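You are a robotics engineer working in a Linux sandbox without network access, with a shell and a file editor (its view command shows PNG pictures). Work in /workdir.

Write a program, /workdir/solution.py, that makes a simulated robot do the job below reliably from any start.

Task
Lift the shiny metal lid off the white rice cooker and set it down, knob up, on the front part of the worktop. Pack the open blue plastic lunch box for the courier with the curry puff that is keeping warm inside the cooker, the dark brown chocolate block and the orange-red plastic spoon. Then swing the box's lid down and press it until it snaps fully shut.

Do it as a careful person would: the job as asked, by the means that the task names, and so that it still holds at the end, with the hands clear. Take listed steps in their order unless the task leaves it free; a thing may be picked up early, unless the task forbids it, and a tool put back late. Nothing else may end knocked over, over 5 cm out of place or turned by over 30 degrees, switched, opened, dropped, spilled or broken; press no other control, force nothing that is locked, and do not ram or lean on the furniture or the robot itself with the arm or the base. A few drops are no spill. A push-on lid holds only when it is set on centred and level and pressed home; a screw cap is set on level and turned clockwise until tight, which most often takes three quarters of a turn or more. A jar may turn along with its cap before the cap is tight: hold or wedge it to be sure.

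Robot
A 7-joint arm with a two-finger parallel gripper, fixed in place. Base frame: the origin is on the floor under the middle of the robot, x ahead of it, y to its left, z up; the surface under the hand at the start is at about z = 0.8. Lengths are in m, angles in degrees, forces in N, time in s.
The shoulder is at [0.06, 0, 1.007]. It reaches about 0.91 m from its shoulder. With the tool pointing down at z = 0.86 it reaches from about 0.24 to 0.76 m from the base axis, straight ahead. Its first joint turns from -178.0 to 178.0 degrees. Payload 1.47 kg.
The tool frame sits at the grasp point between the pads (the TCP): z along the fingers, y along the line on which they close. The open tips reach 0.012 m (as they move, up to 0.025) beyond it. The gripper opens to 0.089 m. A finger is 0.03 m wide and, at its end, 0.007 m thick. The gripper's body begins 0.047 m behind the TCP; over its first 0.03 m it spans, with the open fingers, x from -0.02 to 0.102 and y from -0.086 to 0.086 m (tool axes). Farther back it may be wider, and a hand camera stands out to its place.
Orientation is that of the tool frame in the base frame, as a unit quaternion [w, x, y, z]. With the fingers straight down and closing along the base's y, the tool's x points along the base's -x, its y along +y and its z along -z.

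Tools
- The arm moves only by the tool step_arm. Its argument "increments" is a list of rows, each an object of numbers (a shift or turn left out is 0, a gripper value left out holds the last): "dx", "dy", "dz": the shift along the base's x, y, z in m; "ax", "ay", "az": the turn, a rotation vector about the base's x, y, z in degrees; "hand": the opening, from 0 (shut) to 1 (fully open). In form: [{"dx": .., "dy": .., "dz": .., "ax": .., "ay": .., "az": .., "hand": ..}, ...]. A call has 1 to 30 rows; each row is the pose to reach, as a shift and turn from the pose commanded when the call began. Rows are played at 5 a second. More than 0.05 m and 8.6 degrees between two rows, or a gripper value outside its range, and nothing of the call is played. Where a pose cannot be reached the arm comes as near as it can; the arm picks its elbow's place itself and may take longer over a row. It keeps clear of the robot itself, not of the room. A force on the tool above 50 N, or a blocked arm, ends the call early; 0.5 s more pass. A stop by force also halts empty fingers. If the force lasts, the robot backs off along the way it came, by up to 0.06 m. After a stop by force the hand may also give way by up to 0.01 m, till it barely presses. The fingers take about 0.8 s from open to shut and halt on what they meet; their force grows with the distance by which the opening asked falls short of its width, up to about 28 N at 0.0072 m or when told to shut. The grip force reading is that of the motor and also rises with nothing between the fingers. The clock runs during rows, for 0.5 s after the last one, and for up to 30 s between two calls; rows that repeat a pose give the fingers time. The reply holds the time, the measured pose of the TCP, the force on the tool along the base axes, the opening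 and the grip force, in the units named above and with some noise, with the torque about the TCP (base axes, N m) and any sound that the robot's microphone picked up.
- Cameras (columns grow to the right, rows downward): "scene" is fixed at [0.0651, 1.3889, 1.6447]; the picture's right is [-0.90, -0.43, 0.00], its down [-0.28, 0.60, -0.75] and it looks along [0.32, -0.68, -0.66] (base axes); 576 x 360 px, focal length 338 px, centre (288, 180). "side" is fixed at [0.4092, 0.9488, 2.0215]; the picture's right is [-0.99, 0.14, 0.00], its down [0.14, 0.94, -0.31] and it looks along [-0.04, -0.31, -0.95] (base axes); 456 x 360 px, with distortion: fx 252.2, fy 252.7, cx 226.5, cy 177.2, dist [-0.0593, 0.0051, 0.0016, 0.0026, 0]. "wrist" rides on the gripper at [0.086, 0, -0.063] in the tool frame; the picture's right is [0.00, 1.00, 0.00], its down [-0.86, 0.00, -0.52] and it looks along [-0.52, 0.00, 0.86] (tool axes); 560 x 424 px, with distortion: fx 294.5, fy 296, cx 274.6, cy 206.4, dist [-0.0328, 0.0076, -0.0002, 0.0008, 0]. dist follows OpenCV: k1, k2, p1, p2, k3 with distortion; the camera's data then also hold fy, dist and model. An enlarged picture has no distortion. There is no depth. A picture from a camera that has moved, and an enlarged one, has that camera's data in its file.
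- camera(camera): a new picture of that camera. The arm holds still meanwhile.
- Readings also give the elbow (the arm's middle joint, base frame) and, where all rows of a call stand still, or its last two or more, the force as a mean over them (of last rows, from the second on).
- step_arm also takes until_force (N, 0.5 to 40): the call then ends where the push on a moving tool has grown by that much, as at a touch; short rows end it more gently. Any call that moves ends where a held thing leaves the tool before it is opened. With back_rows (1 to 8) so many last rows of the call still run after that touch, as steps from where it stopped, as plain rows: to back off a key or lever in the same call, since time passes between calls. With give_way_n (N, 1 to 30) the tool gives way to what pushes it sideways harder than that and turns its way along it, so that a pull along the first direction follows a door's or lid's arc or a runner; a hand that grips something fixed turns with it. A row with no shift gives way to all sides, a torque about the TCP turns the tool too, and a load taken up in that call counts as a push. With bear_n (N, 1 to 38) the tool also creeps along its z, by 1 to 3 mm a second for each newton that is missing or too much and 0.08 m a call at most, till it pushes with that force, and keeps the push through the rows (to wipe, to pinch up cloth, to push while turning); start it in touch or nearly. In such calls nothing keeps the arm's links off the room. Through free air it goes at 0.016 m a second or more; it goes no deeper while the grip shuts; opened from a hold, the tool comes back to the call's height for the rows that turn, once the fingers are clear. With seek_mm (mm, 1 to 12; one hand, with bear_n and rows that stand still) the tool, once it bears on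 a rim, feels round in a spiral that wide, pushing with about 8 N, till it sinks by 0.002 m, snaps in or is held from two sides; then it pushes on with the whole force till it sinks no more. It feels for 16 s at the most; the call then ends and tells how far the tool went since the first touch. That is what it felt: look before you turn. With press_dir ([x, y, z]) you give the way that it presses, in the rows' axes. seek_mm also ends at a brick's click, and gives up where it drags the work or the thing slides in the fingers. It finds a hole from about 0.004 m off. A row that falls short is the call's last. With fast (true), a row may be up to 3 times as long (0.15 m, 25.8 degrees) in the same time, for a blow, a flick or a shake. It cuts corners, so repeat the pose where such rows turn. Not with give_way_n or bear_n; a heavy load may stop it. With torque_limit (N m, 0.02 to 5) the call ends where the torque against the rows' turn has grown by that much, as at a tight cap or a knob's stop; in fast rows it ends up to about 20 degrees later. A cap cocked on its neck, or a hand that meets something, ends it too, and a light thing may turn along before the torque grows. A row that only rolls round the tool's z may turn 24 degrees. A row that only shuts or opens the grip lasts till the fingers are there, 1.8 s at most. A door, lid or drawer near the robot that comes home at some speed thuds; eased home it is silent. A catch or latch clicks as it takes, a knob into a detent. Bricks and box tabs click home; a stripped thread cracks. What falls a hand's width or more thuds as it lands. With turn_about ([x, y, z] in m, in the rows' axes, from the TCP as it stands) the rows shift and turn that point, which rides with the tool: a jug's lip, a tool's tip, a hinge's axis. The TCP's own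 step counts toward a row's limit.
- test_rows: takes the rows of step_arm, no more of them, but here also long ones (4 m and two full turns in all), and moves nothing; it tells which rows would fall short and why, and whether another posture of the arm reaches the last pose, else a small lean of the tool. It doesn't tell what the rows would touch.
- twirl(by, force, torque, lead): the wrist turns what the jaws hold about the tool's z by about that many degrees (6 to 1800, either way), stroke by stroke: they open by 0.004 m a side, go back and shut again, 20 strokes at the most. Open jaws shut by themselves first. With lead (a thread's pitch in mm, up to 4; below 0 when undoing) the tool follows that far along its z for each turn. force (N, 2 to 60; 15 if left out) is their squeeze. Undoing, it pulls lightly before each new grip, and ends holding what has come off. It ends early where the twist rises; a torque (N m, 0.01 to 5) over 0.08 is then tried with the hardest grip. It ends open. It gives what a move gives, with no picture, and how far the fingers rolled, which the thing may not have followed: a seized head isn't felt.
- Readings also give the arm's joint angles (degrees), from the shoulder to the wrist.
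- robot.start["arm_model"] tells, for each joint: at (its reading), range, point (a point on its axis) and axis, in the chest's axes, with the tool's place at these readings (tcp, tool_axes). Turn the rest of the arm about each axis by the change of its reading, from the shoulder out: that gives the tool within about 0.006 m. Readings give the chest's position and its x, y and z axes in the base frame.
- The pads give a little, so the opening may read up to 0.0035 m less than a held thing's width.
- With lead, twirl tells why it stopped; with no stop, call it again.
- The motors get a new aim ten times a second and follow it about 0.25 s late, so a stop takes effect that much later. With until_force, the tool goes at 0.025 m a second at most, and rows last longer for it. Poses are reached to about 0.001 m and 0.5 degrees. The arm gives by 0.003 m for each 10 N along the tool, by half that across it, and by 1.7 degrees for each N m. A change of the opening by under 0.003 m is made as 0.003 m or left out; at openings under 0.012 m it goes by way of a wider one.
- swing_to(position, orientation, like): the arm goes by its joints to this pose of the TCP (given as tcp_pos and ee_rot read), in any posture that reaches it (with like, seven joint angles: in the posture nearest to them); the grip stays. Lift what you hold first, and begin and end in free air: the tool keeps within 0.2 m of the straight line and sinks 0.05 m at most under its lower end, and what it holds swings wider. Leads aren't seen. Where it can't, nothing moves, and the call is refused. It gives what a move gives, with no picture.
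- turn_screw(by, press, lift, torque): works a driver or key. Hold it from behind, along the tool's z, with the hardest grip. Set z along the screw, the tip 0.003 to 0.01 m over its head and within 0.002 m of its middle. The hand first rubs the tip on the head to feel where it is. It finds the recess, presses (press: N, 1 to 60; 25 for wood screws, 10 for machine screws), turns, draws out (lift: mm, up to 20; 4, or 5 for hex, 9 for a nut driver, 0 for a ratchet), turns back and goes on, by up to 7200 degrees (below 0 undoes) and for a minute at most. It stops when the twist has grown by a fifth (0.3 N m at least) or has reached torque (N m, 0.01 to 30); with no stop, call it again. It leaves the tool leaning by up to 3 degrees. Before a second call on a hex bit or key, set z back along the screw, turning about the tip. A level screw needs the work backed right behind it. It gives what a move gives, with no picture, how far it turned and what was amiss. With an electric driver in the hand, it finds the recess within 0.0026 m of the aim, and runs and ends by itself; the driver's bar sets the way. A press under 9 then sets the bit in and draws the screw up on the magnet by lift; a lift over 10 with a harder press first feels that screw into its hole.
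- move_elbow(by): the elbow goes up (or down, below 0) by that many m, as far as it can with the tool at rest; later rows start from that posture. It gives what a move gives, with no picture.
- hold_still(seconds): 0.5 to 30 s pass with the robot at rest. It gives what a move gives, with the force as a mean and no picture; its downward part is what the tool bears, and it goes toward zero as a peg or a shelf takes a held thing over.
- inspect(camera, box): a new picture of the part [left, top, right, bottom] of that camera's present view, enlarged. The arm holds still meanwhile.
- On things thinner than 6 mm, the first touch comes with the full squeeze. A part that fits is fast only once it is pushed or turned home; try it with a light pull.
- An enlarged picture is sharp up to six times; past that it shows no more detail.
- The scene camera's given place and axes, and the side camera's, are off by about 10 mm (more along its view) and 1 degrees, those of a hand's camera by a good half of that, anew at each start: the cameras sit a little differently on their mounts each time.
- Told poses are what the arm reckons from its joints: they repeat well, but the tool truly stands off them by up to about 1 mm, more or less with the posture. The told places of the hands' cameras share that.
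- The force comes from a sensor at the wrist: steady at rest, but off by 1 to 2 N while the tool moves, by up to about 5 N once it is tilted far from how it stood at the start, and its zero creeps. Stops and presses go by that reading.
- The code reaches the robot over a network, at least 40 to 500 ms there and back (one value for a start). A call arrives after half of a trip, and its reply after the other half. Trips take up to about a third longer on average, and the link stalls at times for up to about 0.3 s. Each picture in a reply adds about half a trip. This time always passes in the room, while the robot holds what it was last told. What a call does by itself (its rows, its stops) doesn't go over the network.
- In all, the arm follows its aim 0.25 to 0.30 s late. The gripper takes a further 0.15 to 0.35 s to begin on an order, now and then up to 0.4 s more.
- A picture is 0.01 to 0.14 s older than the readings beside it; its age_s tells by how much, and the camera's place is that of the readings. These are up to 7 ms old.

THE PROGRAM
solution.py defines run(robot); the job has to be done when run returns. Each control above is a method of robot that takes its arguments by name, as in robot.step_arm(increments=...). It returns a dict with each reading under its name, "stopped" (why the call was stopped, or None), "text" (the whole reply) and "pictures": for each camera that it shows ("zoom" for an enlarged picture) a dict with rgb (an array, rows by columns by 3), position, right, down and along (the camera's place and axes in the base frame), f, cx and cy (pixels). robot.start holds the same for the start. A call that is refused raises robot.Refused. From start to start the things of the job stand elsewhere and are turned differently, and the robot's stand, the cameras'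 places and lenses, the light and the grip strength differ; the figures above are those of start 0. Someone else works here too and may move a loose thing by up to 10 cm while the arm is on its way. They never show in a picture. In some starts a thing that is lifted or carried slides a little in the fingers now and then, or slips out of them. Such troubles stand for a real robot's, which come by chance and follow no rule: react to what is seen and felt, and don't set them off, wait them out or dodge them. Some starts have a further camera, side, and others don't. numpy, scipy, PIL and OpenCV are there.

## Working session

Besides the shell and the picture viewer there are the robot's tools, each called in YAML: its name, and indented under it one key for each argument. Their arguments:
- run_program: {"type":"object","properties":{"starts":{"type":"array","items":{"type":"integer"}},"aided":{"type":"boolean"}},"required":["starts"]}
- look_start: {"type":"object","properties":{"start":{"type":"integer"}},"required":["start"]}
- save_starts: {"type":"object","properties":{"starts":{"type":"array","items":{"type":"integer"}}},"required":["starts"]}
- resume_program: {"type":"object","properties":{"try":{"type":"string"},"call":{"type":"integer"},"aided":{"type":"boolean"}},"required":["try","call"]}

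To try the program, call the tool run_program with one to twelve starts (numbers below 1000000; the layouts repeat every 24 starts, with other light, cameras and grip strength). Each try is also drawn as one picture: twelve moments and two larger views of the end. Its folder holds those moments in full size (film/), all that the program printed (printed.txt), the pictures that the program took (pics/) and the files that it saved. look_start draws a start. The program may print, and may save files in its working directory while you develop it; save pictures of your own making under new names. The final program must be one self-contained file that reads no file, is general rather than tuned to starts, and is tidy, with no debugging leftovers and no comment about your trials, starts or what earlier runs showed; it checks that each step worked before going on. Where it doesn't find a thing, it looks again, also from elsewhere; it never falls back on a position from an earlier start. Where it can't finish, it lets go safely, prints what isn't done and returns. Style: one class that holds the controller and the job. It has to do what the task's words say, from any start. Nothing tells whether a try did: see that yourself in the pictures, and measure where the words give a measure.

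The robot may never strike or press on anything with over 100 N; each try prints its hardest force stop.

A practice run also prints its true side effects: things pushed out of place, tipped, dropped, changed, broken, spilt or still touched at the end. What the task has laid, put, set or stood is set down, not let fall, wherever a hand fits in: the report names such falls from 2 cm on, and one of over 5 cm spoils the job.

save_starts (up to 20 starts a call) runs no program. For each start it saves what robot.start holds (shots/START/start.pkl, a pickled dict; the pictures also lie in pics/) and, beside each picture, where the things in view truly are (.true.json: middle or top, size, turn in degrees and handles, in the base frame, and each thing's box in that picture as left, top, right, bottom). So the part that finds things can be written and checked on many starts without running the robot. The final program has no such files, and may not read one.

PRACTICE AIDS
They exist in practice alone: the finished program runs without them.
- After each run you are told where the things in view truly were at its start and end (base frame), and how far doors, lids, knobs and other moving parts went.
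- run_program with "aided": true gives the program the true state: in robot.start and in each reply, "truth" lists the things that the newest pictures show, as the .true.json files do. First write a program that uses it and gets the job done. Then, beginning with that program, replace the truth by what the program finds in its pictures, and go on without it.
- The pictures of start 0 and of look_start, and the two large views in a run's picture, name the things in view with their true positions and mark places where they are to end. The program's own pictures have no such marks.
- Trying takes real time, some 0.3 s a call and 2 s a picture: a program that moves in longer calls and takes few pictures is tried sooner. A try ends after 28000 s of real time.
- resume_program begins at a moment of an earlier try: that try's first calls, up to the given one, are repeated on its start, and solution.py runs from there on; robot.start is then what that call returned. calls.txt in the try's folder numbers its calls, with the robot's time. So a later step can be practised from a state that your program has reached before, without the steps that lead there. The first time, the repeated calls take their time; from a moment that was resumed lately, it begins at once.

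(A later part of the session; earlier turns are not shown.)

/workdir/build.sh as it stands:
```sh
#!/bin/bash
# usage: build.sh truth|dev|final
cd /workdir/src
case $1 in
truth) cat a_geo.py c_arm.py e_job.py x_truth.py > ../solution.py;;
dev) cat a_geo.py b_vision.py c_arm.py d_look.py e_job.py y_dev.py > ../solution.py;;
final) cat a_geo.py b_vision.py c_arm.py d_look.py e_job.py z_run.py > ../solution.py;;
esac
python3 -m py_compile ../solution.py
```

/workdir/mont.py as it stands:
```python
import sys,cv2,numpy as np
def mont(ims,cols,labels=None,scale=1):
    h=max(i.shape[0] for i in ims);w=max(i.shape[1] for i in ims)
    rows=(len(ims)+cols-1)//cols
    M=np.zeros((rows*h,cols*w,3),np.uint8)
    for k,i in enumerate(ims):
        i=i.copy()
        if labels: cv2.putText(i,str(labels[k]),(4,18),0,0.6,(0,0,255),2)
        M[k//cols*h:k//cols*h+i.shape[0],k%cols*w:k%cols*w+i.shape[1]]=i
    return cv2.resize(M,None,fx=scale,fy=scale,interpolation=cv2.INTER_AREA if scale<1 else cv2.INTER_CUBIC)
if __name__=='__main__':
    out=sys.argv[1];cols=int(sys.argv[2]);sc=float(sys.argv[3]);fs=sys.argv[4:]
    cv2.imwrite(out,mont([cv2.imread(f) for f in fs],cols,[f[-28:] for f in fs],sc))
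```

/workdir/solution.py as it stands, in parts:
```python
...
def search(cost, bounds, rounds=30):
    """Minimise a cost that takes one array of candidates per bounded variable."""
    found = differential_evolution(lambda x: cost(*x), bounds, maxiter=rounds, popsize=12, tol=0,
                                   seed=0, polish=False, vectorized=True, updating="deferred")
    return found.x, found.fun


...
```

resume_program:
  try: "050_start173"
  call: 32

```text
start 173: the program ran to its end; ended at 164 s after 38 calls; force stops 0; side effects: none; picture: runs/074_start173/film.png
truly, at the start (base frame, m): rice cooker lid middle [0.74, 0.245, 0.982], turned -135.0 degrees; worktop top [0.45, 0.58, 0.8], turned 180.0 degrees; lunch box top [0.367, 0.22, 0.804], turned -134.0 degrees; chocolate block middle [0.359, 0.402, 0.81], turned 62.0 degrees; soup spoon middle [0.361, 0.548, 0.803], turned -179.0 degrees; lunch box lid middle [0.447, 0.142, 0.91], turned to 105.0 degrees (shut 0.0, open 105.0)
truly, at the end (base frame, m): rice cooker lid middle [0.385, 0.71, 0.828], turned 127.0 degrees; worktop top [0.45, 0.58, 0.8], turned 180.0 degrees; lunch box top [0.328, 0.207, 0.804], turned -152.0 degrees; chocolate block middle [0.359, 0.402, 0.81], turned 62.0 degrees; soup spoon middle [0.361, 0.548, 0.803], turned -179.0 degrees; lunch box lid middle [0.381, 0.109, 0.91], turned to 105.0 degrees (shut 0.0, open 105.0); mango middle [0.637, 0.679, 0.842], turned -92.0 degrees; mango middle [0.671, 0.626, 0.888], turned -160.0 degrees; blue basin middle [0.675, 0.655, 0.849], turned 180.0 degrees; mango middle [0.679, 0.584, 0.837], turned 165.0 degrees; mango middle [0.711, 0.688, 0.842], turned -83.0 degrees; cook lever middle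 [0.648, 0.337, 0.871], turned to -0.0 degrees (shut 0.0, open 16.0)
truly, parts that move: lunch box lid turns from 0 (shut) to 105 (open) degrees: 105 at the start, 105 to 105 on the way, 105 at the end; mixer whisk turns from 0 (shut) to 360 (open) degrees: -0 at the start, -0 to -0 on the way, -0 at the end; water temperature dial turns from 0 (shut) to 240 (open) degrees: 0 at the start, 0 to 0 on the way, 0 at the end; dispenser tap turns from 0 (shut) to 60 (open) degrees: 0 at the start, 0 to 0 on the way, 0 at the end; mixer head turns from 0 (shut) to 52 (open) degrees: 52 at the start, 52 to 52 on the way, 52 at the end; cook lever turns from 0 (shut) to 16 (open) degrees: -0 at the start, -0 to -0 on the way, -0 at the end
050_start173
lid done
```

resume_program:
  try: "052_start305"
  call: 33

```text
start 305: the program ran to its end; ended at 190 s after 48 calls; force stops 0; side effects: none; picture: runs/075_start305/film.png
truly, at the start (base frame, m): rice cooker lid middle [0.732, -0.315, 0.982], turned 180.0 degrees; worktop top [0.764, 0.127, 0.8], turned 135.0 degrees; lunch box top [0.517, 0.013, 0.804], turned -103.0 degrees; chocolate block middle [0.71, -0.034, 0.81], turned 164.0 degrees; soup spoon middle [0.723, 0.135, 0.803], turned -82.0 degrees; lunch box lid middle [0.626, -0.012, 0.91], turned to 105.0 degrees (shut 0.0, open 105.0); lunch box middle [0.517, 0.013, 0.821], turned -103.0 degrees
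truly, at the end (base frame, m): rice cooker lid middle [0.396, -0.184, 0.828], turned 166.0 degrees; worktop top [0.764, 0.127, 0.8], turned 135.0 degrees; lunch box top [0.518, 0.015, 0.804], turned -104.0 degrees; chocolate block middle [0.71, -0.034, 0.81], turned 164.0 degrees; soup spoon middle [0.723, 0.135, 0.803], turned -82.0 degrees; lunch box lid middle [0.627, -0.012, 0.91], turned to 105.0 degrees (shut 0.0, open 105.0); mixer whisk middle [0.457, -0.387, 1.078], turned to -0.0 degrees (shut 0.0, open 360.0); lunch box middle [0.518, 0.015, 0.822], turned -104.0 degrees; water temperature dial middle [0.152, -0.421, 1.165], turned to 0.0 degrees (shut 0.0, open 240.0); dispenser tap middle [0.185, -0.454, 1.231], turned to 0.0 degrees (shut 0.0, open 60.0); cook lever middle [0.732, -0.185, 0.871], turned to -0.0 degrees (shut 0.0, open 16.0); mixer head middle [0.586, -0.516, 1.142], turned to 52.0 degrees (shut 0.0, open 52.0); rice cooker pot middle [0.732, -0.315, 0.899], turned -180.0 degrees; rice cooker cord middle [0.647, -0.394, 0.812]
truly, parts that move: lunch box lid turns from 0 (shut) to 105 (open) degrees: 105 at the start, 105 to 105 on the way, 105 at the end; mixer whisk turns from 0 (shut) to 360 (open) degrees: -0 at the start, -0 to -0 on the way, -0 at the end; water temperature dial turns from 0 (shut) to 240 (open) degrees: 0 at the start, 0 to 0 on the way, 0 at the end; dispenser tap turns from 0 (shut) to 60 (open) degrees: 0 at the start, 0 to 0 on the way, 0 at the end; cook lever turns from 0 (shut) to 16 (open) degrees: -0 at the start, -0 to -0 on the way, -0 at the end; mixer head turns from 0 (shut) to 52 (open) degrees: 52 at the start, 52 to 52 on the way, 52 at the end
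052_start305
move_lid: stopped in row 8: the held thing left the tool; the commanded pose is now the measured one
lid done
```

```bash
cd /workdir && ./build.sh final && md5sum solution.py && wc -l solution.py && awk 'length>120{print FILENAME": "FNR": "length}' solution.py; python3 -m pyflakes solution.py 2>&1 | head; python3 - <<'E'
import ast,re
s=open('/workdir/solution.py').read(); t=ast.parse(s)
names=[n.name for n in ast.walk(t) if isinstance(n,ast.FunctionDef)]+[x.id for n in t.body if isinstance(n,ast.Assign) for tg in n.targets for x in ast.walk(tg) if isinstance(x,ast.Name)]
print('unused:',[n for n in names if len(re.findall(r'\b'+n+r'\b',s))<2])
print([l for l in s.split('\n') if re.search(r'open\(|pickle|truth|debug|TODO|trial',l)])
E
h=$(md5sum solution.py | cut -c1-8); cp solution.py final_$h.py; rm -rf src_$h; cp -r src src_$h; cat inbox.py rep.sh
```

```text
df0783b7a3e348569a5cbc389035c2e0  solution.py
1693 solution.py
python3.13: No module named pyflakes
unused: ['__init__']
[]
import sys,glob,cv2
from mont import mont
ims=[];labs=[]
for d in sorted(glob.glob(f'runs/{sys.argv[1]}_*')):
    P=sorted(glob.glob(d+'/pics/*wrist.png')); ims.append(cv2.imread(P[-3])[20:300,110:450]); labs.append(d[9:])
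cv2.imwrite('v/inbox_'+sys.argv[1]+'.png',mont(ims,6,labs,0.65))
#!/bin/bash
# usage: rep.sh NNN  -> unusual log lines
for d in runs/$1*; do echo == $d $(tail -1 $d/printed.txt | cut -c1-150); grep -E "UNSEEN|MOVED|RECOVER|stopped|thud" $d/log.txt | grep -v -E "touch$|touch heard: click" | cut -c1-${2:-160}; done
```

run_program:
  starts: [323,324,325,326,327,328,329,330,331,332,333,334]

```text
start 323: the program ran to its end; ended at 291 s after 128 calls; force stops 0; side effects: none; picture: runs/076_start323/film.png
truly, at the start (base frame, m): rice cooker lid middle [0.69, 0.295, 0.982], turned -135.0 degrees; worktop top [0.4, 0.63, 0.8], turned 180.0 degrees; lunch box top [0.283, 0.117, 0.804], turned -84.0 degrees; chocolate block middle [0.436, 0.61, 0.81], turned 49.0 degrees; soup spoon middle [0.315, 0.628, 0.803], turned -121.0 degrees; lunch box lid middle [0.394, 0.128, 0.91], turned to 105.0 degrees (shut 0.0, open 105.0)
truly, at the end (base frame, m): rice cooker lid middle [0.406, 0.411, 0.828], turned -45.0 degrees; worktop top [0.4, 0.63, 0.8], turned 180.0 degrees; lunch box top [0.286, 0.118, 0.804], turned -84.0 degrees; chocolate block middle [0.272, 0.065, 0.814], turned -91.0 degrees; soup spoon middle [0.313, 0.12, 0.807], turned -91.0 degrees; lunch box lid middle [0.283, 0.118, 0.867], turned to -0.0 degrees (shut 0.0, open 105.0); lunch box middle [0.286, 0.118, 0.821], turned -84.0 degrees; mixer whisk middle [0.547, 0.05, 1.078], turned to -0.0 degrees (shut 0.0, open 360.0); water temperature dial middle [0.355, -0.19, 1.165], turned to 0.0 degrees (shut 0.0, open 240.0); dispenser tap middle [0.402, -0.19, 1.231], turned to 0.0 degrees (shut 0.0, open 60.0)
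truly, parts that move: lunch box lid turns from 0 (shut) to 105 (open) degrees: 105 at the start, -0 to 105 on the way, -0 at the end; mixer whisk turns from 0 (shut) to 360 (open) degrees: -0 at the start, -0 to -0 on the way, -0 at the end; dispenser tap turns from 0 (shut) to 60 (open) degrees: 0 at the start, 0 to 0 on the way, 0 at the end; water temperature dial turns from 0 (shut) to 240 (open) degrees: 0 at the start, 0 to 0 on the way, 0 at the end; mixer head turns from 0 (shut) to 52 (open) degrees: 52 at the start, 52 to 52 on the way, 52 at the end; cook lever turns from 0 (shut) to 16 (open) degrees: -0 at the start, -0 to -0 on the way, -0 at the end; cutlery unit top drawer slides from 0 (shut) to 380 (open) mm: 0 at the start, 0 to 0 on the way, 0 at the end; pot cupboard left door turns from 0 (shut) to 92 (open) degrees: 0 at the start, 0 to 0 on the way, 0 at the end
The lunch box is packed and shut.

start 324: the program ran to its end; ended at 298 s after 131 calls; force stops 0; side effects: none; picture: runs/076_start324/film.png
truly, at the start (base frame, m): rice cooker lid middle [0.69, 0.245, 0.982], turned -135.0 degrees; worktop top [0.4, 0.58, 0.8], turned 180.0 degrees; lunch box top [0.352, 0.385, 0.804], turned 113.0 degrees; chocolate block middle [0.272, 0.562, 0.81], turned 41.0 degrees; soup spoon middle [0.398, 0.64, 0.803], turned -146.0 degrees; lunch box lid middle [0.249, 0.342, 0.91], turned to 105.0 degrees (shut 0.0, open 105.0); lunch box middle [0.352, 0.385, 0.821], turned 113.0 degrees
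truly, at the end (base frame, m): rice cooker lid middle [0.349, 0.135, 0.828], turned -134.0 degrees; worktop top [0.4, 0.58, 0.8], turned 180.0 degrees; lunch box top [0.352, 0.385, 0.804], turned 113.0 degrees; chocolate block middle [0.389, 0.348, 0.814], turned 44.0 degrees; soup spoon middle [0.325, 0.376, 0.807], turned 113.0 degrees; lunch box lid middle [0.355, 0.386, 0.867], turned to -0.0 degrees (shut 0.0, open 105.0); lunch box middle [0.352, 0.385, 0.821], turned 113.0 degrees; cook lever middle [0.598, 0.337, 0.871], turned to -0.0 degrees (shut 0.0, open 16.0); canister lid middle [0.735, 0.44, 1.045], turned 180.0 degrees; mango middle [0.621, 0.626, 0.888], turned -160.0 degrees; mango middle [0.629, 0.584, 0.837], turned 165.0 degrees; green canister middle [0.735, 0.44, 0.92], turned 180.0 degrees; rice cooker pot middle [0.69, 0.245, 0.899], turned -135.0 degrees; rice cooker middle [0.687, 0.248, 0.875], turned -135.0 degrees; mango middle [0.587, 0.679, 0.842], turned -92.0 degrees; blue basin middle [0.625, 0.655, 0.849], turned 180.0 degrees
truly, parts that move: lunch box lid turns from 0 (shut) to 105 (open) degrees: 105 at the start, -0 to 105 on the way, -0 at the end; mixer whisk turns from 0 (shut) to 360 (open) degrees: -0 at the start, -0 to -0 on the way, -0 at the end; cook lever turns from 0 (shut) to 16 (open) degrees: -0 at the start, -0 to -0 on the way, -0 at the end; mixer head turns from 0 (shut) to 52 (open) degrees: 52 at the start, 52 to 52 on the way, 52 at the end; cutlery unit top drawer slides from 0 (shut) to 380 (open) mm: 0 at the start, 0 to 0 on the way, 0 at the end; water temperature dial turns from 0 (shut) to 240 (open) degrees: 0 at the start, 0 to 0 on the way, 0 at the end; dispenser tap turns from 0 (shut)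 to 60 (open) degrees: 0 at the start, 0 to 0 on the way, 0 at the end; pot cupboard left door turns from 0 (shut) to 92 (open) degrees: 0 at the start, 0 to 0 on the way, 0 at the end
move_lid: stopped in row 5: the held thing left the tool; the commanded pose is now the measured one
The lunch box is packed and shut.

start 325: the program ran to its end; ended at 322 s after 131 calls; force stops 0; side effects: none; picture: runs/076_start325/film.png
truly, at the start (base frame, m): rice cooker lid middle [0.69, 0.295, 0.982], turned -135.0 degrees; worktop top [0.4, 0.63, 0.8], turned 180.0 degrees; lunch box top [0.284, 0.119, 0.804], turned -83.0 degrees; chocolate block middle [0.244, 0.491, 0.81], turned 94.0 degrees; soup spoon middle [0.265, 0.382, 0.803], turned 131.0 degrees; lunch box lid middle [0.395, 0.132, 0.91], turned to 105.0 degrees (shut 0.0, open 105.0); water temperature dial middle [0.355, -0.19, 1.165], turned to 0.0 degrees (shut 0.0, open 240.0); mixer whisk middle [0.547, 0.05, 1.078], turned to -0.0 degrees (shut 0.0, open 360.0); mixer head middle [0.729, 0.05, 1.142], turned to 52.0 degrees (shut 0.0, open 52.0); mixer bowl middle [0.691, -0.205, 1.293], turned -120.0 degrees; lunch box middle [0.284, 0.119, 0.821], turned -83.0 degrees
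truly, at the end (base frame, m): rice cooker lid middle [0.349, 0.68, 0.828], turned -93.0 degrees; worktop top [0.4, 0.63, 0.8], turned 180.0 degrees; lunch box top [0.286, 0.12, 0.804], turned -83.0 degrees; chocolate block middle [0.26, 0.167, 0.814], turned -177.0 degrees; soup spoon middle [0.312, 0.122, 0.807], turned -83.0 degrees; lunch box lid middle [0.283, 0.119, 0.867], turned to -0.0 degrees (shut 0.0, open 105.0); lunch box middle [0.286, 0.12, 0.821], turned -83.0 degrees; mixer whisk middle [0.547, 0.05, 1.078], turned to -0.0 degrees (shut 0.0, open 360.0); water temperature dial middle [0.355, -0.19, 1.165], turned to 0.0 degrees (shut 0.0, open 240.0)
truly, parts that move: lunch box lid turns from 0 (shut) to 105 (open) degrees: 105 at the start, -0 to 105 on the way, -0 at the end; water temperature dial turns from 0 (shut) to 240 (open) degrees: 0 at the start, 0 to 0 on the way, 0 at the end; mixer whisk turns from 0 (shut) to 360 (open) degrees: -0 at the start, -0 to -0 on the way, -0 at the end; mixer head turns from 0 (shut) to 52 (open) degrees: 52 at the start, 52 to 52 on the way, 52 at the end; cook lever turns from 0 (shut) to 16 (open) degrees: -0 at the start, -0 to -0 on the way, -0 at the end; pot cupboard left door turns from 0 (shut) to 92 (open) degrees: 0 at the start, 0 to 0 on the way, 0 at the end; pot cupboard right door turns from 0 (shut) to 92 (open) degrees: 0 at the start, 0 to 0 on the way, 0 at the end; cutlery unit top drawer slides from 0 (shut) to 380 (open) mm: 0 at the start, 0 to 0 on the way, 0 at the end
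The lunch box is packed and shut.

start 326: the program ran to its end; ended at 326 s after 138 calls; force stops 0; side effects: none; picture: runs/076_start326/film.png
truly, at the start (base frame, m): rice cooker lid middle [0.696, -0.35, 0.982], turned 180.0 degrees; worktop top [0.728, 0.092, 0.8], turned 135.0 degrees; lunch box top [0.345, -0.123, 0.804], turned -137.0 degrees; chocolate block middle [0.52, -0.222, 0.81], turned 30.0 degrees; soup spoon middle [0.542, 0.023, 0.803], turned -176.0 degrees; lunch box lid middle [0.422, -0.205, 0.91], turned to 105.0 degrees (shut 0.0, open 105.0); lunch box middle [0.345, -0.123, 0.821], turned -137.0 degrees; mixer whisk middle [0.422, -0.422, 1.078], turned to -0.0 degrees (shut 0.0, open 360.0); cook lever middle [0.696, -0.22, 0.871], turned to -0.0 degrees (shut 0.0, open 16.0)
truly, at the end (base frame, m): rice cooker lid middle [0.758, 0.185, 0.828], turned -98.0 degrees; worktop top [0.728, 0.092, 0.8], turned 135.0 degrees; lunch box top [0.347, -0.124, 0.804], turned -137.0 degrees; chocolate block middle [0.369, -0.072, 0.814], turned -176.0 degrees; soup spoon middle [0.366, -0.144, 0.807], turned -132.0 degrees; lunch box lid middle [0.345, -0.122, 0.867], turned to -0.0 degrees (shut 0.0, open 105.0); lunch box middle [0.347, -0.124, 0.821], turned -137.0 degrees; mixer whisk middle [0.422, -0.422, 1.078], turned to -0.0 degrees (shut 0.0, open 360.0); water temperature dial middle [0.117, -0.456, 1.165], turned to 0.0 degrees (shut 0.0, open 240.0); cook lever middle [0.696, -0.22, 0.871], turned to -0.0 degrees (shut 0.0, open 16.0)
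truly, parts that move: lunch box lid turns from 0 (shut) to 105 (open) degrees: 105 at the start, -0 to 105 on the way, -0 at the end; mixer whisk turns from 0 (shut) to 360 (open) degrees: -0 at the start, -0 to -0 on the way, -0 at the end; cook lever turns from 0 (shut) to 16 (open) degrees: -0 at the start, -0 to -0 on the way, -0 at the end; water temperature dial turns from 0 (shut) to 240 (open) degrees: 0 at the start, 0 to 0 on the way, 0 at the end; dispenser tap turns from 0 (shut) to 60 (open) degrees: 0 at the start, 0 to 0 on the way, 0 at the end; mixer head turns from 0 (shut) to 52 (open) degrees: 52 at the start, 52 to 52 on the way, 52 at the end; cutlery unit top drawer slides from 0 (shut) to 380 (open) mm: 0 at the start, 0 to 0 on the way, 0 at the end; pot cupboard right door turns from 0 (shut) to 92 (open) degrees: 0 at the start, 0 to 0 on the way, 0 at the end
pack: missed the spoon
The lunch box is packed and shut.

start 327: the program ran to its end; ended at 326 s after 122 calls; force stops 0; side effects: none; picture: runs/076_start327/film.png
truly, at the start (base frame, m): rice cooker lid middle [0.69, 0.295, 0.982], turned -135.0 degrees; worktop top [0.4, 0.63, 0.8], turned 180.0 degrees; lunch box top [0.3, 0.306, 0.804], turned -109.0 degrees; chocolate block middle [0.474, 0.411, 0.81], turned 140.0 degrees; soup spoon middle [0.379, 0.699, 0.803], turned -50.0 degrees; lunch box lid middle [0.406, 0.269, 0.91], turned to 105.0 degrees (shut 0.0, open 105.0); lunch box middle [0.3, 0.306, 0.821], turned -109.0 degrees
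truly, at the end (base frame, m): rice cooker lid middle [0.351, 0.535, 0.828], turned -99.0 degrees; worktop top [0.4, 0.63, 0.8], turned 180.0 degrees; lunch box top [0.301, 0.307, 0.804], turned -109.0 degrees; chocolate block middle [0.264, 0.267, 0.814], turned -115.0 degrees; soup spoon middle [0.316, 0.284, 0.807], turned -115.0 degrees; lunch box lid middle [0.299, 0.307, 0.867], turned to -0.0 degrees (shut 0.0, open 105.0); lunch box middle [0.301, 0.307, 0.821], turned -109.0 degrees; cook lever middle [0.598, 0.387, 0.871], turned to -0.0 degrees (shut 0.0, open 16.0); mixer whisk middle [0.547, 0.05, 1.078], turned to -0.0 degrees (shut 0.0, open 360.0)
truly, parts that move: lunch box lid turns from 0 (shut) to 105 (open) degrees: 105 at the start, -0 to 105 on the way, -0 at the end; mixer whisk turns from 0 (shut) to 360 (open) degrees: -0 at the start, -0 to -0 on the way, -0 at the end; water temperature dial turns from 0 (shut) to 240 (open) degrees: 0 at the start, 0 to 0 on the way, 0 at the end; mixer head turns from 0 (shut) to 52 (open) degrees: 52 at the start, 52 to 52 on the way, 52 at the end; cook lever turns from 0 (shut) to 16 (open) degrees: -0 at the start, -0 to -0 on the way, -0 at the end; pot cupboard right door turns from 0 (shut) to 92 (open) degrees: 0 at the start, 0 to 0 on the way, 0 at the end; cutlery unit top drawer slides from 0 (shut) to 380 (open) mm: 0 at the start, 0 to 0 on the way, 0 at the end; pot cupboard left door turns from 0 (shut) to 92 (open) degrees: 0 at the start, 0 to 0 on the way, 0 at the end
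The lunch box is packed and shut.

start 328: the program ran to its end; ended at 353 s after 134 calls; force stops 0; side effects: none; picture: runs/076_start328/film.png
truly, at the start (base frame, m): rice cooker lid middle [0.74, 0.245, 0.982], turned -135.0 degrees; worktop top [0.45, 0.58, 0.8], turned 180.0 degrees; lunch box top [0.424, 0.32, 0.804], turned 163.0 degrees; chocolate block middle [0.396, 0.546, 0.81], turned 161.0 degrees; soup spoon middle [0.394, 0.468, 0.803], turned -166.0 degrees; lunch box lid middle [0.392, 0.213, 0.91], turned to 105.0 degrees (shut 0.0, open 105.0); mixer whisk middle [0.597, 0.0, 1.078], turned to -0.0 degrees (shut 0.0, open 360.0); lunch box middle [0.424, 0.32, 0.821], turned 163.0 degrees
truly, at the end (base frame, m): rice cooker lid middle [0.4, 0.719, 0.828], turned -71.0 degrees; worktop top [0.45, 0.58, 0.8], turned 180.0 degrees; lunch box top [0.424, 0.321, 0.804], turned 163.0 degrees; chocolate block middle [0.477, 0.325, 0.814], turned 116.0 degrees; soup spoon middle [0.415, 0.295, 0.807], turned 163.0 degrees; lunch box lid middle [0.425, 0.323, 0.867], turned to -0.0 degrees (shut 0.0, open 105.0); lunch box middle [0.424, 0.321, 0.821], turned 163.0 degrees; cook lever middle [0.648, 0.337, 0.871], turned to -0.0 degrees (shut 0.0, open 16.0); canister lid middle [0.785, 0.44, 1.045], turned 180.0 degrees; rice cooker pot middle [0.74, 0.245, 0.899], turned -135.0 degrees; rice cooker middle [0.737, 0.248, 0.875], turned -135.0 degrees; green canister middle [0.785, 0.44, 0.92], turned 180.0 degrees; mango middle [0.67, 0.627, 0.888], turned -160.0 degrees; mango middle [0.679, 0.584, 0.837], turned 165.0 degrees; mixer whisk middle [0.597, 0.0, 1.078], turned to -0.0 degrees (shut 0.0, open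 360.0); mango middle [0.637, 0.679, 0.842], turned -92.0 degrees
truly, parts that move: lunch box lid turns from 0 (shut) to 105 (open) degrees: 105 at the start, -0 to 105 on the way, -0 at the end; mixer whisk turns from 0 (shut) to 360 (open) degrees: -0 at the start, -0 to -0 on the way, -0 at the end; dispenser tap turns from 0 (shut) to 60 (open) degrees: 0 at the start, 0 to 0 on the way, 0 at the end; mixer head turns from 0 (shut) to 52 (open) degrees: 52 at the start, 52 to 52 on the way, 52 at the end; water temperature dial turns from 0 (shut) to 240 (open) degrees: 0 at the start, 0 to 0 on the way, 0 at the end; cook lever turns from 0 (shut) to 16 (open) degrees: -0 at the start, -0 to -0 on the way, -0 at the end; pot cupboard right door turns from 0 (shut) to 92 (open) degrees: 0 at the start, 0 to 0 on the way, 0 at the end
pack: missed the spoon
The lunch box is packed and shut.

start 329: the program ran to its end; ended at 285 s after 124 calls; force stops 0; side effects: none; picture: runs/076_start329/film.png
truly, at the start (base frame, m): rice cooker lid middle [0.732, -0.315, 0.982], turned 180.0 degrees; worktop top [0.764, 0.127, 0.8], turned 135.0 degrees; lunch box top [0.517, 0.013, 0.804], turned -103.0 degrees; chocolate block middle [0.71, -0.034, 0.81], turned 164.0 degrees; soup spoon middle [0.723, 0.135, 0.803], turned -82.0 degrees; lunch box lid middle [0.626, -0.012, 0.91], turned to 105.0 degrees (shut 0.0, open 105.0)
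truly, at the end (base frame, m): rice cooker lid middle [0.8, 0.295, 0.828], turned -114.0 degrees; worktop top [0.764, 0.127, 0.8], turned 135.0 degrees; lunch box top [0.52, 0.013, 0.804], turned -103.0 degrees; chocolate block middle [0.511, 0.066, 0.814], turned -122.0 degrees; soup spoon middle [0.539, 0.009, 0.807], turned -96.0 degrees; lunch box lid middle [0.517, 0.014, 0.867], turned to -0.0 degrees (shut 0.0, open 105.0); lunch box middle [0.52, 0.013, 0.821], turned -103.0 degrees; cook lever middle [0.732, -0.185, 0.871], turned to -0.0 degrees (shut 0.0, open 16.0); mixer whisk middle [0.457, -0.387, 1.078], turned to -0.0 degrees (shut 0.0, open 360.0)
truly, parts that move: lunch box lid turns from 0 (shut) to 105 (open) degrees: 105 at the start, -0 to 105 on the way, -0 at the end; mixer whisk turns from 0 (shut) to 360 (open) degrees: -0 at the start, -0 to -0 on the way, -0 at the end; cook lever turns from 0 (shut) to 16 (open) degrees: -0 at the start, -0 to -0 on the way, -0 at the end; mixer head turns from 0 (shut) to 52 (open) degrees: 52 at the start, 52 to 52 on the way, 52 at the end
The lunch box is packed and shut.

start 330: the program ran to its end; ended at 320 s after 132 calls; force stops 0; side effects: none; picture: runs/076_start330/film.png
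truly, at the start (base frame, m): rice cooker lid middle [0.69, 0.245, 0.982], turned -135.0 degrees; worktop top [0.4, 0.58, 0.8], turned 180.0 degrees; lunch box top [0.288, 0.332, 0.804], turned 102.0 degrees; chocolate block middle [0.409, 0.658, 0.81], turned 62.0 degrees; soup spoon middle [0.283, 0.653, 0.803], turned -42.0 degrees; lunch box lid middle [0.179, 0.309, 0.91], turned to 105.0 degrees (shut 0.0, open 105.0); mixer whisk middle [0.547, 0.0, 1.078], turned to -0.0 degrees (shut 0.0, open 360.0); lunch box middle [0.288, 0.332, 0.821], turned 102.0 degrees; cook lever middle [0.598, 0.337, 0.871], turned to -0.0 degrees (shut 0.0, open 16.0); canister lid middle [0.735, 0.44, 1.045], turned 180.0 degrees; rice cooker pot middle [0.69, 0.245, 0.899], turned -135.0 degrees; rice cooker middle [0.687, 0.248, 0.875], turned -135.0 degrees
truly, at the end (base frame, m): rice cooker lid middle [0.461, 0.446, 0.828], turned -88.0 degrees; worktop top [0.4, 0.58, 0.8], turned 180.0 degrees; lunch box top [0.288, 0.332, 0.804], turned 102.0 degrees; chocolate block middle [0.296, 0.387, 0.814], turned 106.0 degrees; soup spoon middle [0.261, 0.328, 0.807], turned -78.0 degrees; lunch box lid middle [0.291, 0.333, 0.867], turned to -0.0 degrees (shut 0.0, open 105.0); lunch box middle [0.288, 0.332, 0.821], turned 102.0 degrees; cook lever middle [0.598, 0.337, 0.871], turned to -0.0 degrees (shut 0.0, open 16.0); rice cooker pot middle [0.69, 0.245, 0.899], turned -135.0 degrees; mixer whisk middle [0.547, 0.0, 1.078], turned to -0.0 degrees (shut 0.0, open 360.0); rice cooker middle [0.687, 0.248, 0.875], turned -135.0 degrees; canister lid middle [0.735, 0.44, 1.045], turned 180.0 degrees; green canister middle [0.735, 0.44, 0.92], turned 180.0 degrees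; mango middle [0.629, 0.584, 0.837], turned 165.0 degrees; mango middle [0.621, 0.627, 0.888], turned -160.0 degrees
truly, parts that move: lunch box lid turns from 0 (shut) to 105 (open) degrees: 105 at the start, -0 to 105 on the way, -0 at the end; mixer whisk turns from 0 (shut) to 360 (open) degrees: -0 at the start, -0 to -0 on the way, -0 at the end; cook lever turns from 0 (shut) to 16 (open) degrees: -0 at the start, -0 to -0 on the way, -0 at the end; mixer head turns from 0 (shut) to 52 (open) degrees: 52 at the start, 52 to 52 on the way, 52 at the end; pot cupboard right door turns from 0 (shut) to 92 (open) degrees: 0 at the start, 0 to 0 on the way, 0 at the end; pot cupboard left door turns from 0 (shut) to 92 (open) degrees: 0 at the start, 0 to 0 on the way, 0 at the end
pack: the hand met something over the chocolate
The lunch box is packed and shut.

start 331: the program ran to its end; ended at 294 s after 133 calls; force stops 0; side effects: none; picture: runs/076_start331/film.png
truly, at the start (base frame, m): rice cooker lid middle [0.69, 0.195, 0.982], turned -135.0 degrees; worktop top [0.4, 0.53, 0.8], turned 180.0 degrees; lunch box top [0.339, 0.187, 0.804], turned -162.0 degrees; chocolate block middle [0.394, 0.529, 0.81], turned -100.0 degrees; soup spoon middle [0.291, 0.351, 0.803], turned 19.0 degrees; lunch box lid middle [0.373, 0.081, 0.91], turned to 105.0 degrees (shut 0.0, open 105.0); mixer whisk middle [0.547, -0.05, 1.078], turned to -0.0 degrees (shut 0.0, open 360.0); water temperature dial middle [0.355, -0.29, 1.165], turned to 0.0 degrees (shut 0.0, open 240.0); mixer head middle [0.729, -0.05, 1.142], turned to 52.0 degrees (shut 0.0, open 52.0); mixer bowl middle [0.691, -0.305, 1.293], turned -120.0 degrees
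truly, at the end (base frame, m): rice cooker lid middle [0.349, 0.67, 0.828], turned -85.0 degrees; worktop top [0.4, 0.53, 0.8], turned 180.0 degrees; lunch box top [0.339, 0.187, 0.804], turned -162.0 degrees; chocolate block middle [0.285, 0.189, 0.814], turned -108.0 degrees; soup spoon middle [0.346, 0.159, 0.807], turned 17.0 degrees; lunch box lid middle [0.338, 0.19, 0.867], turned to -0.0 degrees (shut 0.0, open 105.0); lunch box middle [0.339, 0.187, 0.821], turned -162.0 degrees; cook lever middle [0.598, 0.287, 0.871], turned to -0.0 degrees (shut 0.0, open 16.0); mixer whisk middle [0.547, -0.05, 1.078], turned to -0.0 degrees (shut 0.0, open 360.0); rice cooker pot middle [0.69, 0.195, 0.899], turned -135.0 degrees; rice cooker middle [0.687, 0.198, 0.875], turned -135.0 degrees; canister lid middle [0.735, 0.39, 1.045], turned 180.0 degrees
truly, parts that move: lunch box lid turns from 0 (shut) to 105 (open) degrees: 105 at the start, -0 to 105 on the way, -0 at the end; mixer whisk turns from 0 (shut) to 360 (open) degrees: -0 at the start, -0 to -0 on the way, -0 at the end; water temperature dial turns from 0 (shut) to 240 (open) degrees: 0 at the start, 0 to 0 on the way, 0 at the end; mixer head turns from 0 (shut) to 52 (open) degrees: 52 at the start, 52 to 52 on the way, 52 at the end; cook lever turns from 0 (shut) to 16 (open) degrees: -0 at the start, -0 to -0 on the way, -0 at the end; pot cupboard left door turns from 0 (shut) to 92 (open) degrees: 0 at the start, 0 to 0 on the way, 0 at the end; cutlery unit top drawer slides from 0 (shut) to 380 (open) mm: 0 at the start, 0 to 0 on the way, 0 at the end; pot cupboard right door turns from 0 (shut) to 92 (open) degrees: 0 at the start, 0 to 0 on the way, 0 at the end
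pack: the hand met something over the curry puff
The lunch box is packed and shut.

start 332: the program ran to its end; ended at 300 s after 123 calls; force stops 0; side effects: none; picture: runs/076_start332/film.png
truly, at the start (base frame, m): rice cooker lid middle [0.74, 0.245, 0.982], turned -135.0 degrees; worktop top [0.45, 0.58, 0.8], turned 180.0 degrees; lunch box top [0.381, 0.059, 0.804], turned 37.0 degrees; chocolate block middle [0.528, 0.479, 0.81], turned 18.0 degrees; soup spoon middle [0.341, 0.48, 0.803], turned 76.0 degrees; lunch box lid middle [0.314, 0.149, 0.91], turned to 105.0 degrees (shut 0.0, open 105.0); cook lever middle [0.648, 0.337, 0.871], turned to -0.0 degrees (shut 0.0, open 16.0)
truly, at the end (base frame, m): rice cooker lid middle [0.408, 0.713, 0.828], turned -71.0 degrees; worktop top [0.45, 0.58, 0.8], turned 180.0 degrees; lunch box top [0.382, 0.059, 0.804], turned 37.0 degrees; chocolate block middle [0.436, 0.073, 0.814], turned -31.0 degrees; soup spoon middle [0.367, 0.084, 0.807], turned 35.0 degrees; lunch box lid middle [0.383, 0.057, 0.867], turned to -0.0 degrees (shut 0.0, open 105.0); mixer whisk middle [0.597, 0.0, 1.078], turned to -0.0 degrees (shut 0.0, open 360.0); lunch box middle [0.382, 0.059, 0.821], turned 37.0 degrees; water temperature dial middle [0.405, -0.24, 1.165], turned to 0.0 degrees (shut 0.0, open 240.0); dispenser tap middle [0.452, -0.24, 1.231], turned to 0.0 degrees (shut 0.0, open 60.0); mixer head middle [0.779, 0.0, 1.142], turned to 52.0 degrees (shut 0.0, open 52.0); stand mixer middle [0.7, 0.0, 0.924], turned -90.0 degrees; rice cooker cord middle [0.736, 0.128, 0.812]; mixer speed dial middle [0.805, -0.079, 0.93], turned to 0.0 degrees (shut 0.0, open 120.0);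 rice cooker pot middle [0.74, 0.245, 0.899], turned -135.0 degrees; cook lever middle [0.648, 0.337, 0.871], turned to -0.0 degrees (shut 0.0, open 16.0)
truly, parts that move: lunch box lid turns from 0 (shut) to 105 (open) degrees: 105 at the start, -0 to 105 on the way, -0 at the end; cook lever turns from 0 (shut) to 16 (open) degrees: -0 at the start, -0 to -0 on the way, -0 at the end; mixer whisk turns from 0 (shut) to 360 (open) degrees: -0 at the start, -0 to -0 on the way, -0 at the end; water temperature dial turns from 0 (shut) to 240 (open) degrees: 0 at the start, 0 to 0 on the way, 0 at the end; dispenser tap turns from 0 (shut) to 60 (open) degrees: 0 at the start, 0 to 0 on the way, 0 at the end; mixer head turns from 0 (shut) to 52 (open) degrees: 52 at the start, 52 to 52 on the way, 52 at the end; mixer speed dial turns from 0 (shut) to 120 (open) degrees: 0 at the start, 0 to 0 on the way, 0 at the end
The lunch box is packed and shut.

start 333: the program ran to its end; ended at 322 s after 126 calls; force stops 0; side effects: none; picture: runs/076_start333/film.png
truly, at the start (base frame, m): rice cooker lid middle [0.69, 0.295, 0.982], turned -135.0 degrees; worktop top [0.4, 0.63, 0.8], turned 180.0 degrees; lunch box top [0.381, 0.148, 0.804], turned -78.0 degrees; chocolate block middle [0.365, 0.528, 0.81], turned 21.0 degrees; soup spoon middle [0.319, 0.702, 0.803], turned 129.0 degrees; lunch box lid middle [0.49, 0.172, 0.91], turned to 105.0 degrees (shut 0.0, open 105.0); mixer whisk middle [0.547, 0.05, 1.078], turned to -0.0 degrees (shut 0.0, open 360.0); lunch box middle [0.381, 0.148, 0.821], turned -78.0 degrees
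truly, at the end (base frame, m): rice cooker lid middle [0.399, 0.395, 0.828], turned -46.0 degrees; worktop top [0.4, 0.63, 0.8], turned 180.0 degrees; lunch box top [0.385, 0.15, 0.804], turned -78.0 degrees; chocolate block middle [0.355, 0.195, 0.814], turned 69.0 degrees; soup spoon middle [0.41, 0.157, 0.807], turned -79.0 degrees; lunch box lid middle [0.382, 0.15, 0.867], turned to -0.0 degrees (shut 0.0, open 105.0); mixer whisk middle [0.547, 0.05, 1.078], turned to -0.0 degrees (shut 0.0, open 360.0); lunch box middle [0.385, 0.15, 0.821], turned -78.0 degrees; water temperature dial middle [0.355, -0.19, 1.165], turned to 0.0 degrees (shut 0.0, open 240.0); dispenser tap middle [0.402, -0.19, 1.231], turned to 0.0 degrees (shut 0.0, open 60.0); cook lever middle [0.598, 0.387, 0.871], turned to -0.0 degrees (shut 0.0, open 16.0); mixer head middle [0.729, 0.05, 1.142], turned to 52.0 degrees (shut 0.0, open 52.0); rice cooker pot middle [0.69, 0.295, 0.899], turned -135.0 degrees; rice cooker cord middle [0.686, 0.178, 0.812]; rice cooker middle [0.687, 0.298, 0.875], turned -135.0 degrees; stand mixer middle [0.65, 0.05, 0.924], turned -90.0 degrees
truly, parts that move: lunch box lid turns from 0 (shut) to 105 (open) degrees: 105 at the start, -0 to 105 on the way, -0 at the end; mixer whisk turns from 0 (shut) to 360 (open) degrees: -0 at the start, -0 to -0 on the way, -0 at the end; dispenser tap turns from 0 (shut) to 60 (open) degrees: 0 at the start, 0 to 0 on the way, 0 at the end; water temperature dial turns from 0 (shut) to 240 (open) degrees: 0 at the start, 0 to 0 on the way, 0 at the end; mixer head turns from 0 (shut) to 52 (open) degrees: 52 at the start, 52 to 52 on the way, 52 at the end; cook lever turns from 0 (shut) to 16 (open) degrees: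 -0 at the start, -0 to -0 on the way, -0 at the end; cutlery unit top drawer slides from 0 (shut) to 380 (open) mm: 0 at the start, 0 to 0 on the way, 0 at the end; pot cupboard left door turns from 0 (shut) to 92 (open) degrees: 0 at the start, 0 to 0 on the way, 0 at the end
The lunch box is packed and shut.

start 334: the program ran to its end; ended at 362 s after 159 calls; force stops 0; side effects: none; picture: runs/076_start334/film.png
truly, at the start (base frame, m): rice cooker lid middle [0.69, 0.295, 0.982], turned -135.0 degrees; worktop top [0.4, 0.63, 0.8], turned 180.0 degrees; lunch box top [0.352, 0.248, 0.804], turned 115.0 degrees; chocolate block middle [0.26, 0.435, 0.81], turned 36.0 degrees; soup spoon middle [0.305, 0.71, 0.803], turned -76.0 degrees; lunch box lid middle [0.25, 0.201, 0.91], turned to 105.0 degrees (shut 0.0, open 105.0); mixer whisk middle [0.547, 0.05, 1.078], turned to -0.0 degrees (shut 0.0, open 360.0); water temperature dial middle [0.355, -0.19, 1.165], turned to 0.0 degrees (shut 0.0, open 240.0); dispenser tap middle [0.402, -0.19, 1.231], turned to 0.0 degrees (shut 0.0, open 60.0); lunch box middle [0.352, 0.248, 0.821], turned 115.0 degrees; mixer head middle [0.729, 0.05, 1.142], turned to 52.0 degrees (shut 0.0, open 52.0)
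truly, at the end (base frame, m): rice cooker lid middle [0.449, 0.509, 0.828], turned -19.0 degrees; worktop top [0.4, 0.63, 0.8], turned 180.0 degrees; lunch box top [0.352, 0.248, 0.804], turned 115.0 degrees; chocolate block middle [0.389, 0.211, 0.814], turned -5.0 degrees; soup spoon middle [0.331, 0.232, 0.807], turned 114.0 degrees; lunch box lid middle [0.355, 0.249, 0.867], turned to -0.0 degrees (shut 0.0, open 105.0); lunch box middle [0.352, 0.248, 0.821], turned 115.0 degrees; mixer whisk middle [0.547, 0.05, 1.078], turned to -0.0 degrees (shut 0.0, open 360.0); cook lever middle [0.598, 0.387, 0.871], turned to -0.0 degrees (shut 0.0, open 16.0); rice cooker pot middle [0.69, 0.295, 0.899], turned -135.0 degrees; rice cooker middle [0.687, 0.298, 0.875], turned -135.0 degrees; rice cooker cord middle [0.686, 0.178, 0.812]; canister lid middle [0.735, 0.49, 1.045], turned 180.0 degrees; mixer head middle [0.729, 0.05, 1.142], turned to 52.0 degrees (shut 0.0, open 52.0); stand mixer middle [0.65, 0.05, 0.924], turned -90.0 degrees; green canister middle [0.735, 0.49, 0.92], turned 180.0 degrees
truly, parts that move: lunch box lid turns from 0 (shut) to 105 (open) degrees: 105 at the start, -0 to 105 on the way, -0 at the end; mixer whisk turns from 0 (shut) to 360 (open) degrees: -0 at the start, -0 to -0 on the way, -0 at the end; water temperature dial turns from 0 (shut) to 240 (open) degrees: 0 at the start, 0 to 0 on the way, 0 at the end; dispenser tap turns from 0 (shut) to 60 (open) degrees: 0 at the start, 0 to 0 on the way, 0 at the end; mixer head turns from 0 (shut) to 52 (open) degrees: 52 at the start, 52 to 52 on the way, 52 at the end; cook lever turns from 0 (shut) to 16 (open) degrees: -0 at the start, -0 to -0 on the way, -0 at the end
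pack: missed the spoon
pack: lost the spoon
The lunch box is packed and shut.
```

```bash
cd /workdir; python3 inbox.py 076
```

```text
(no output)
```

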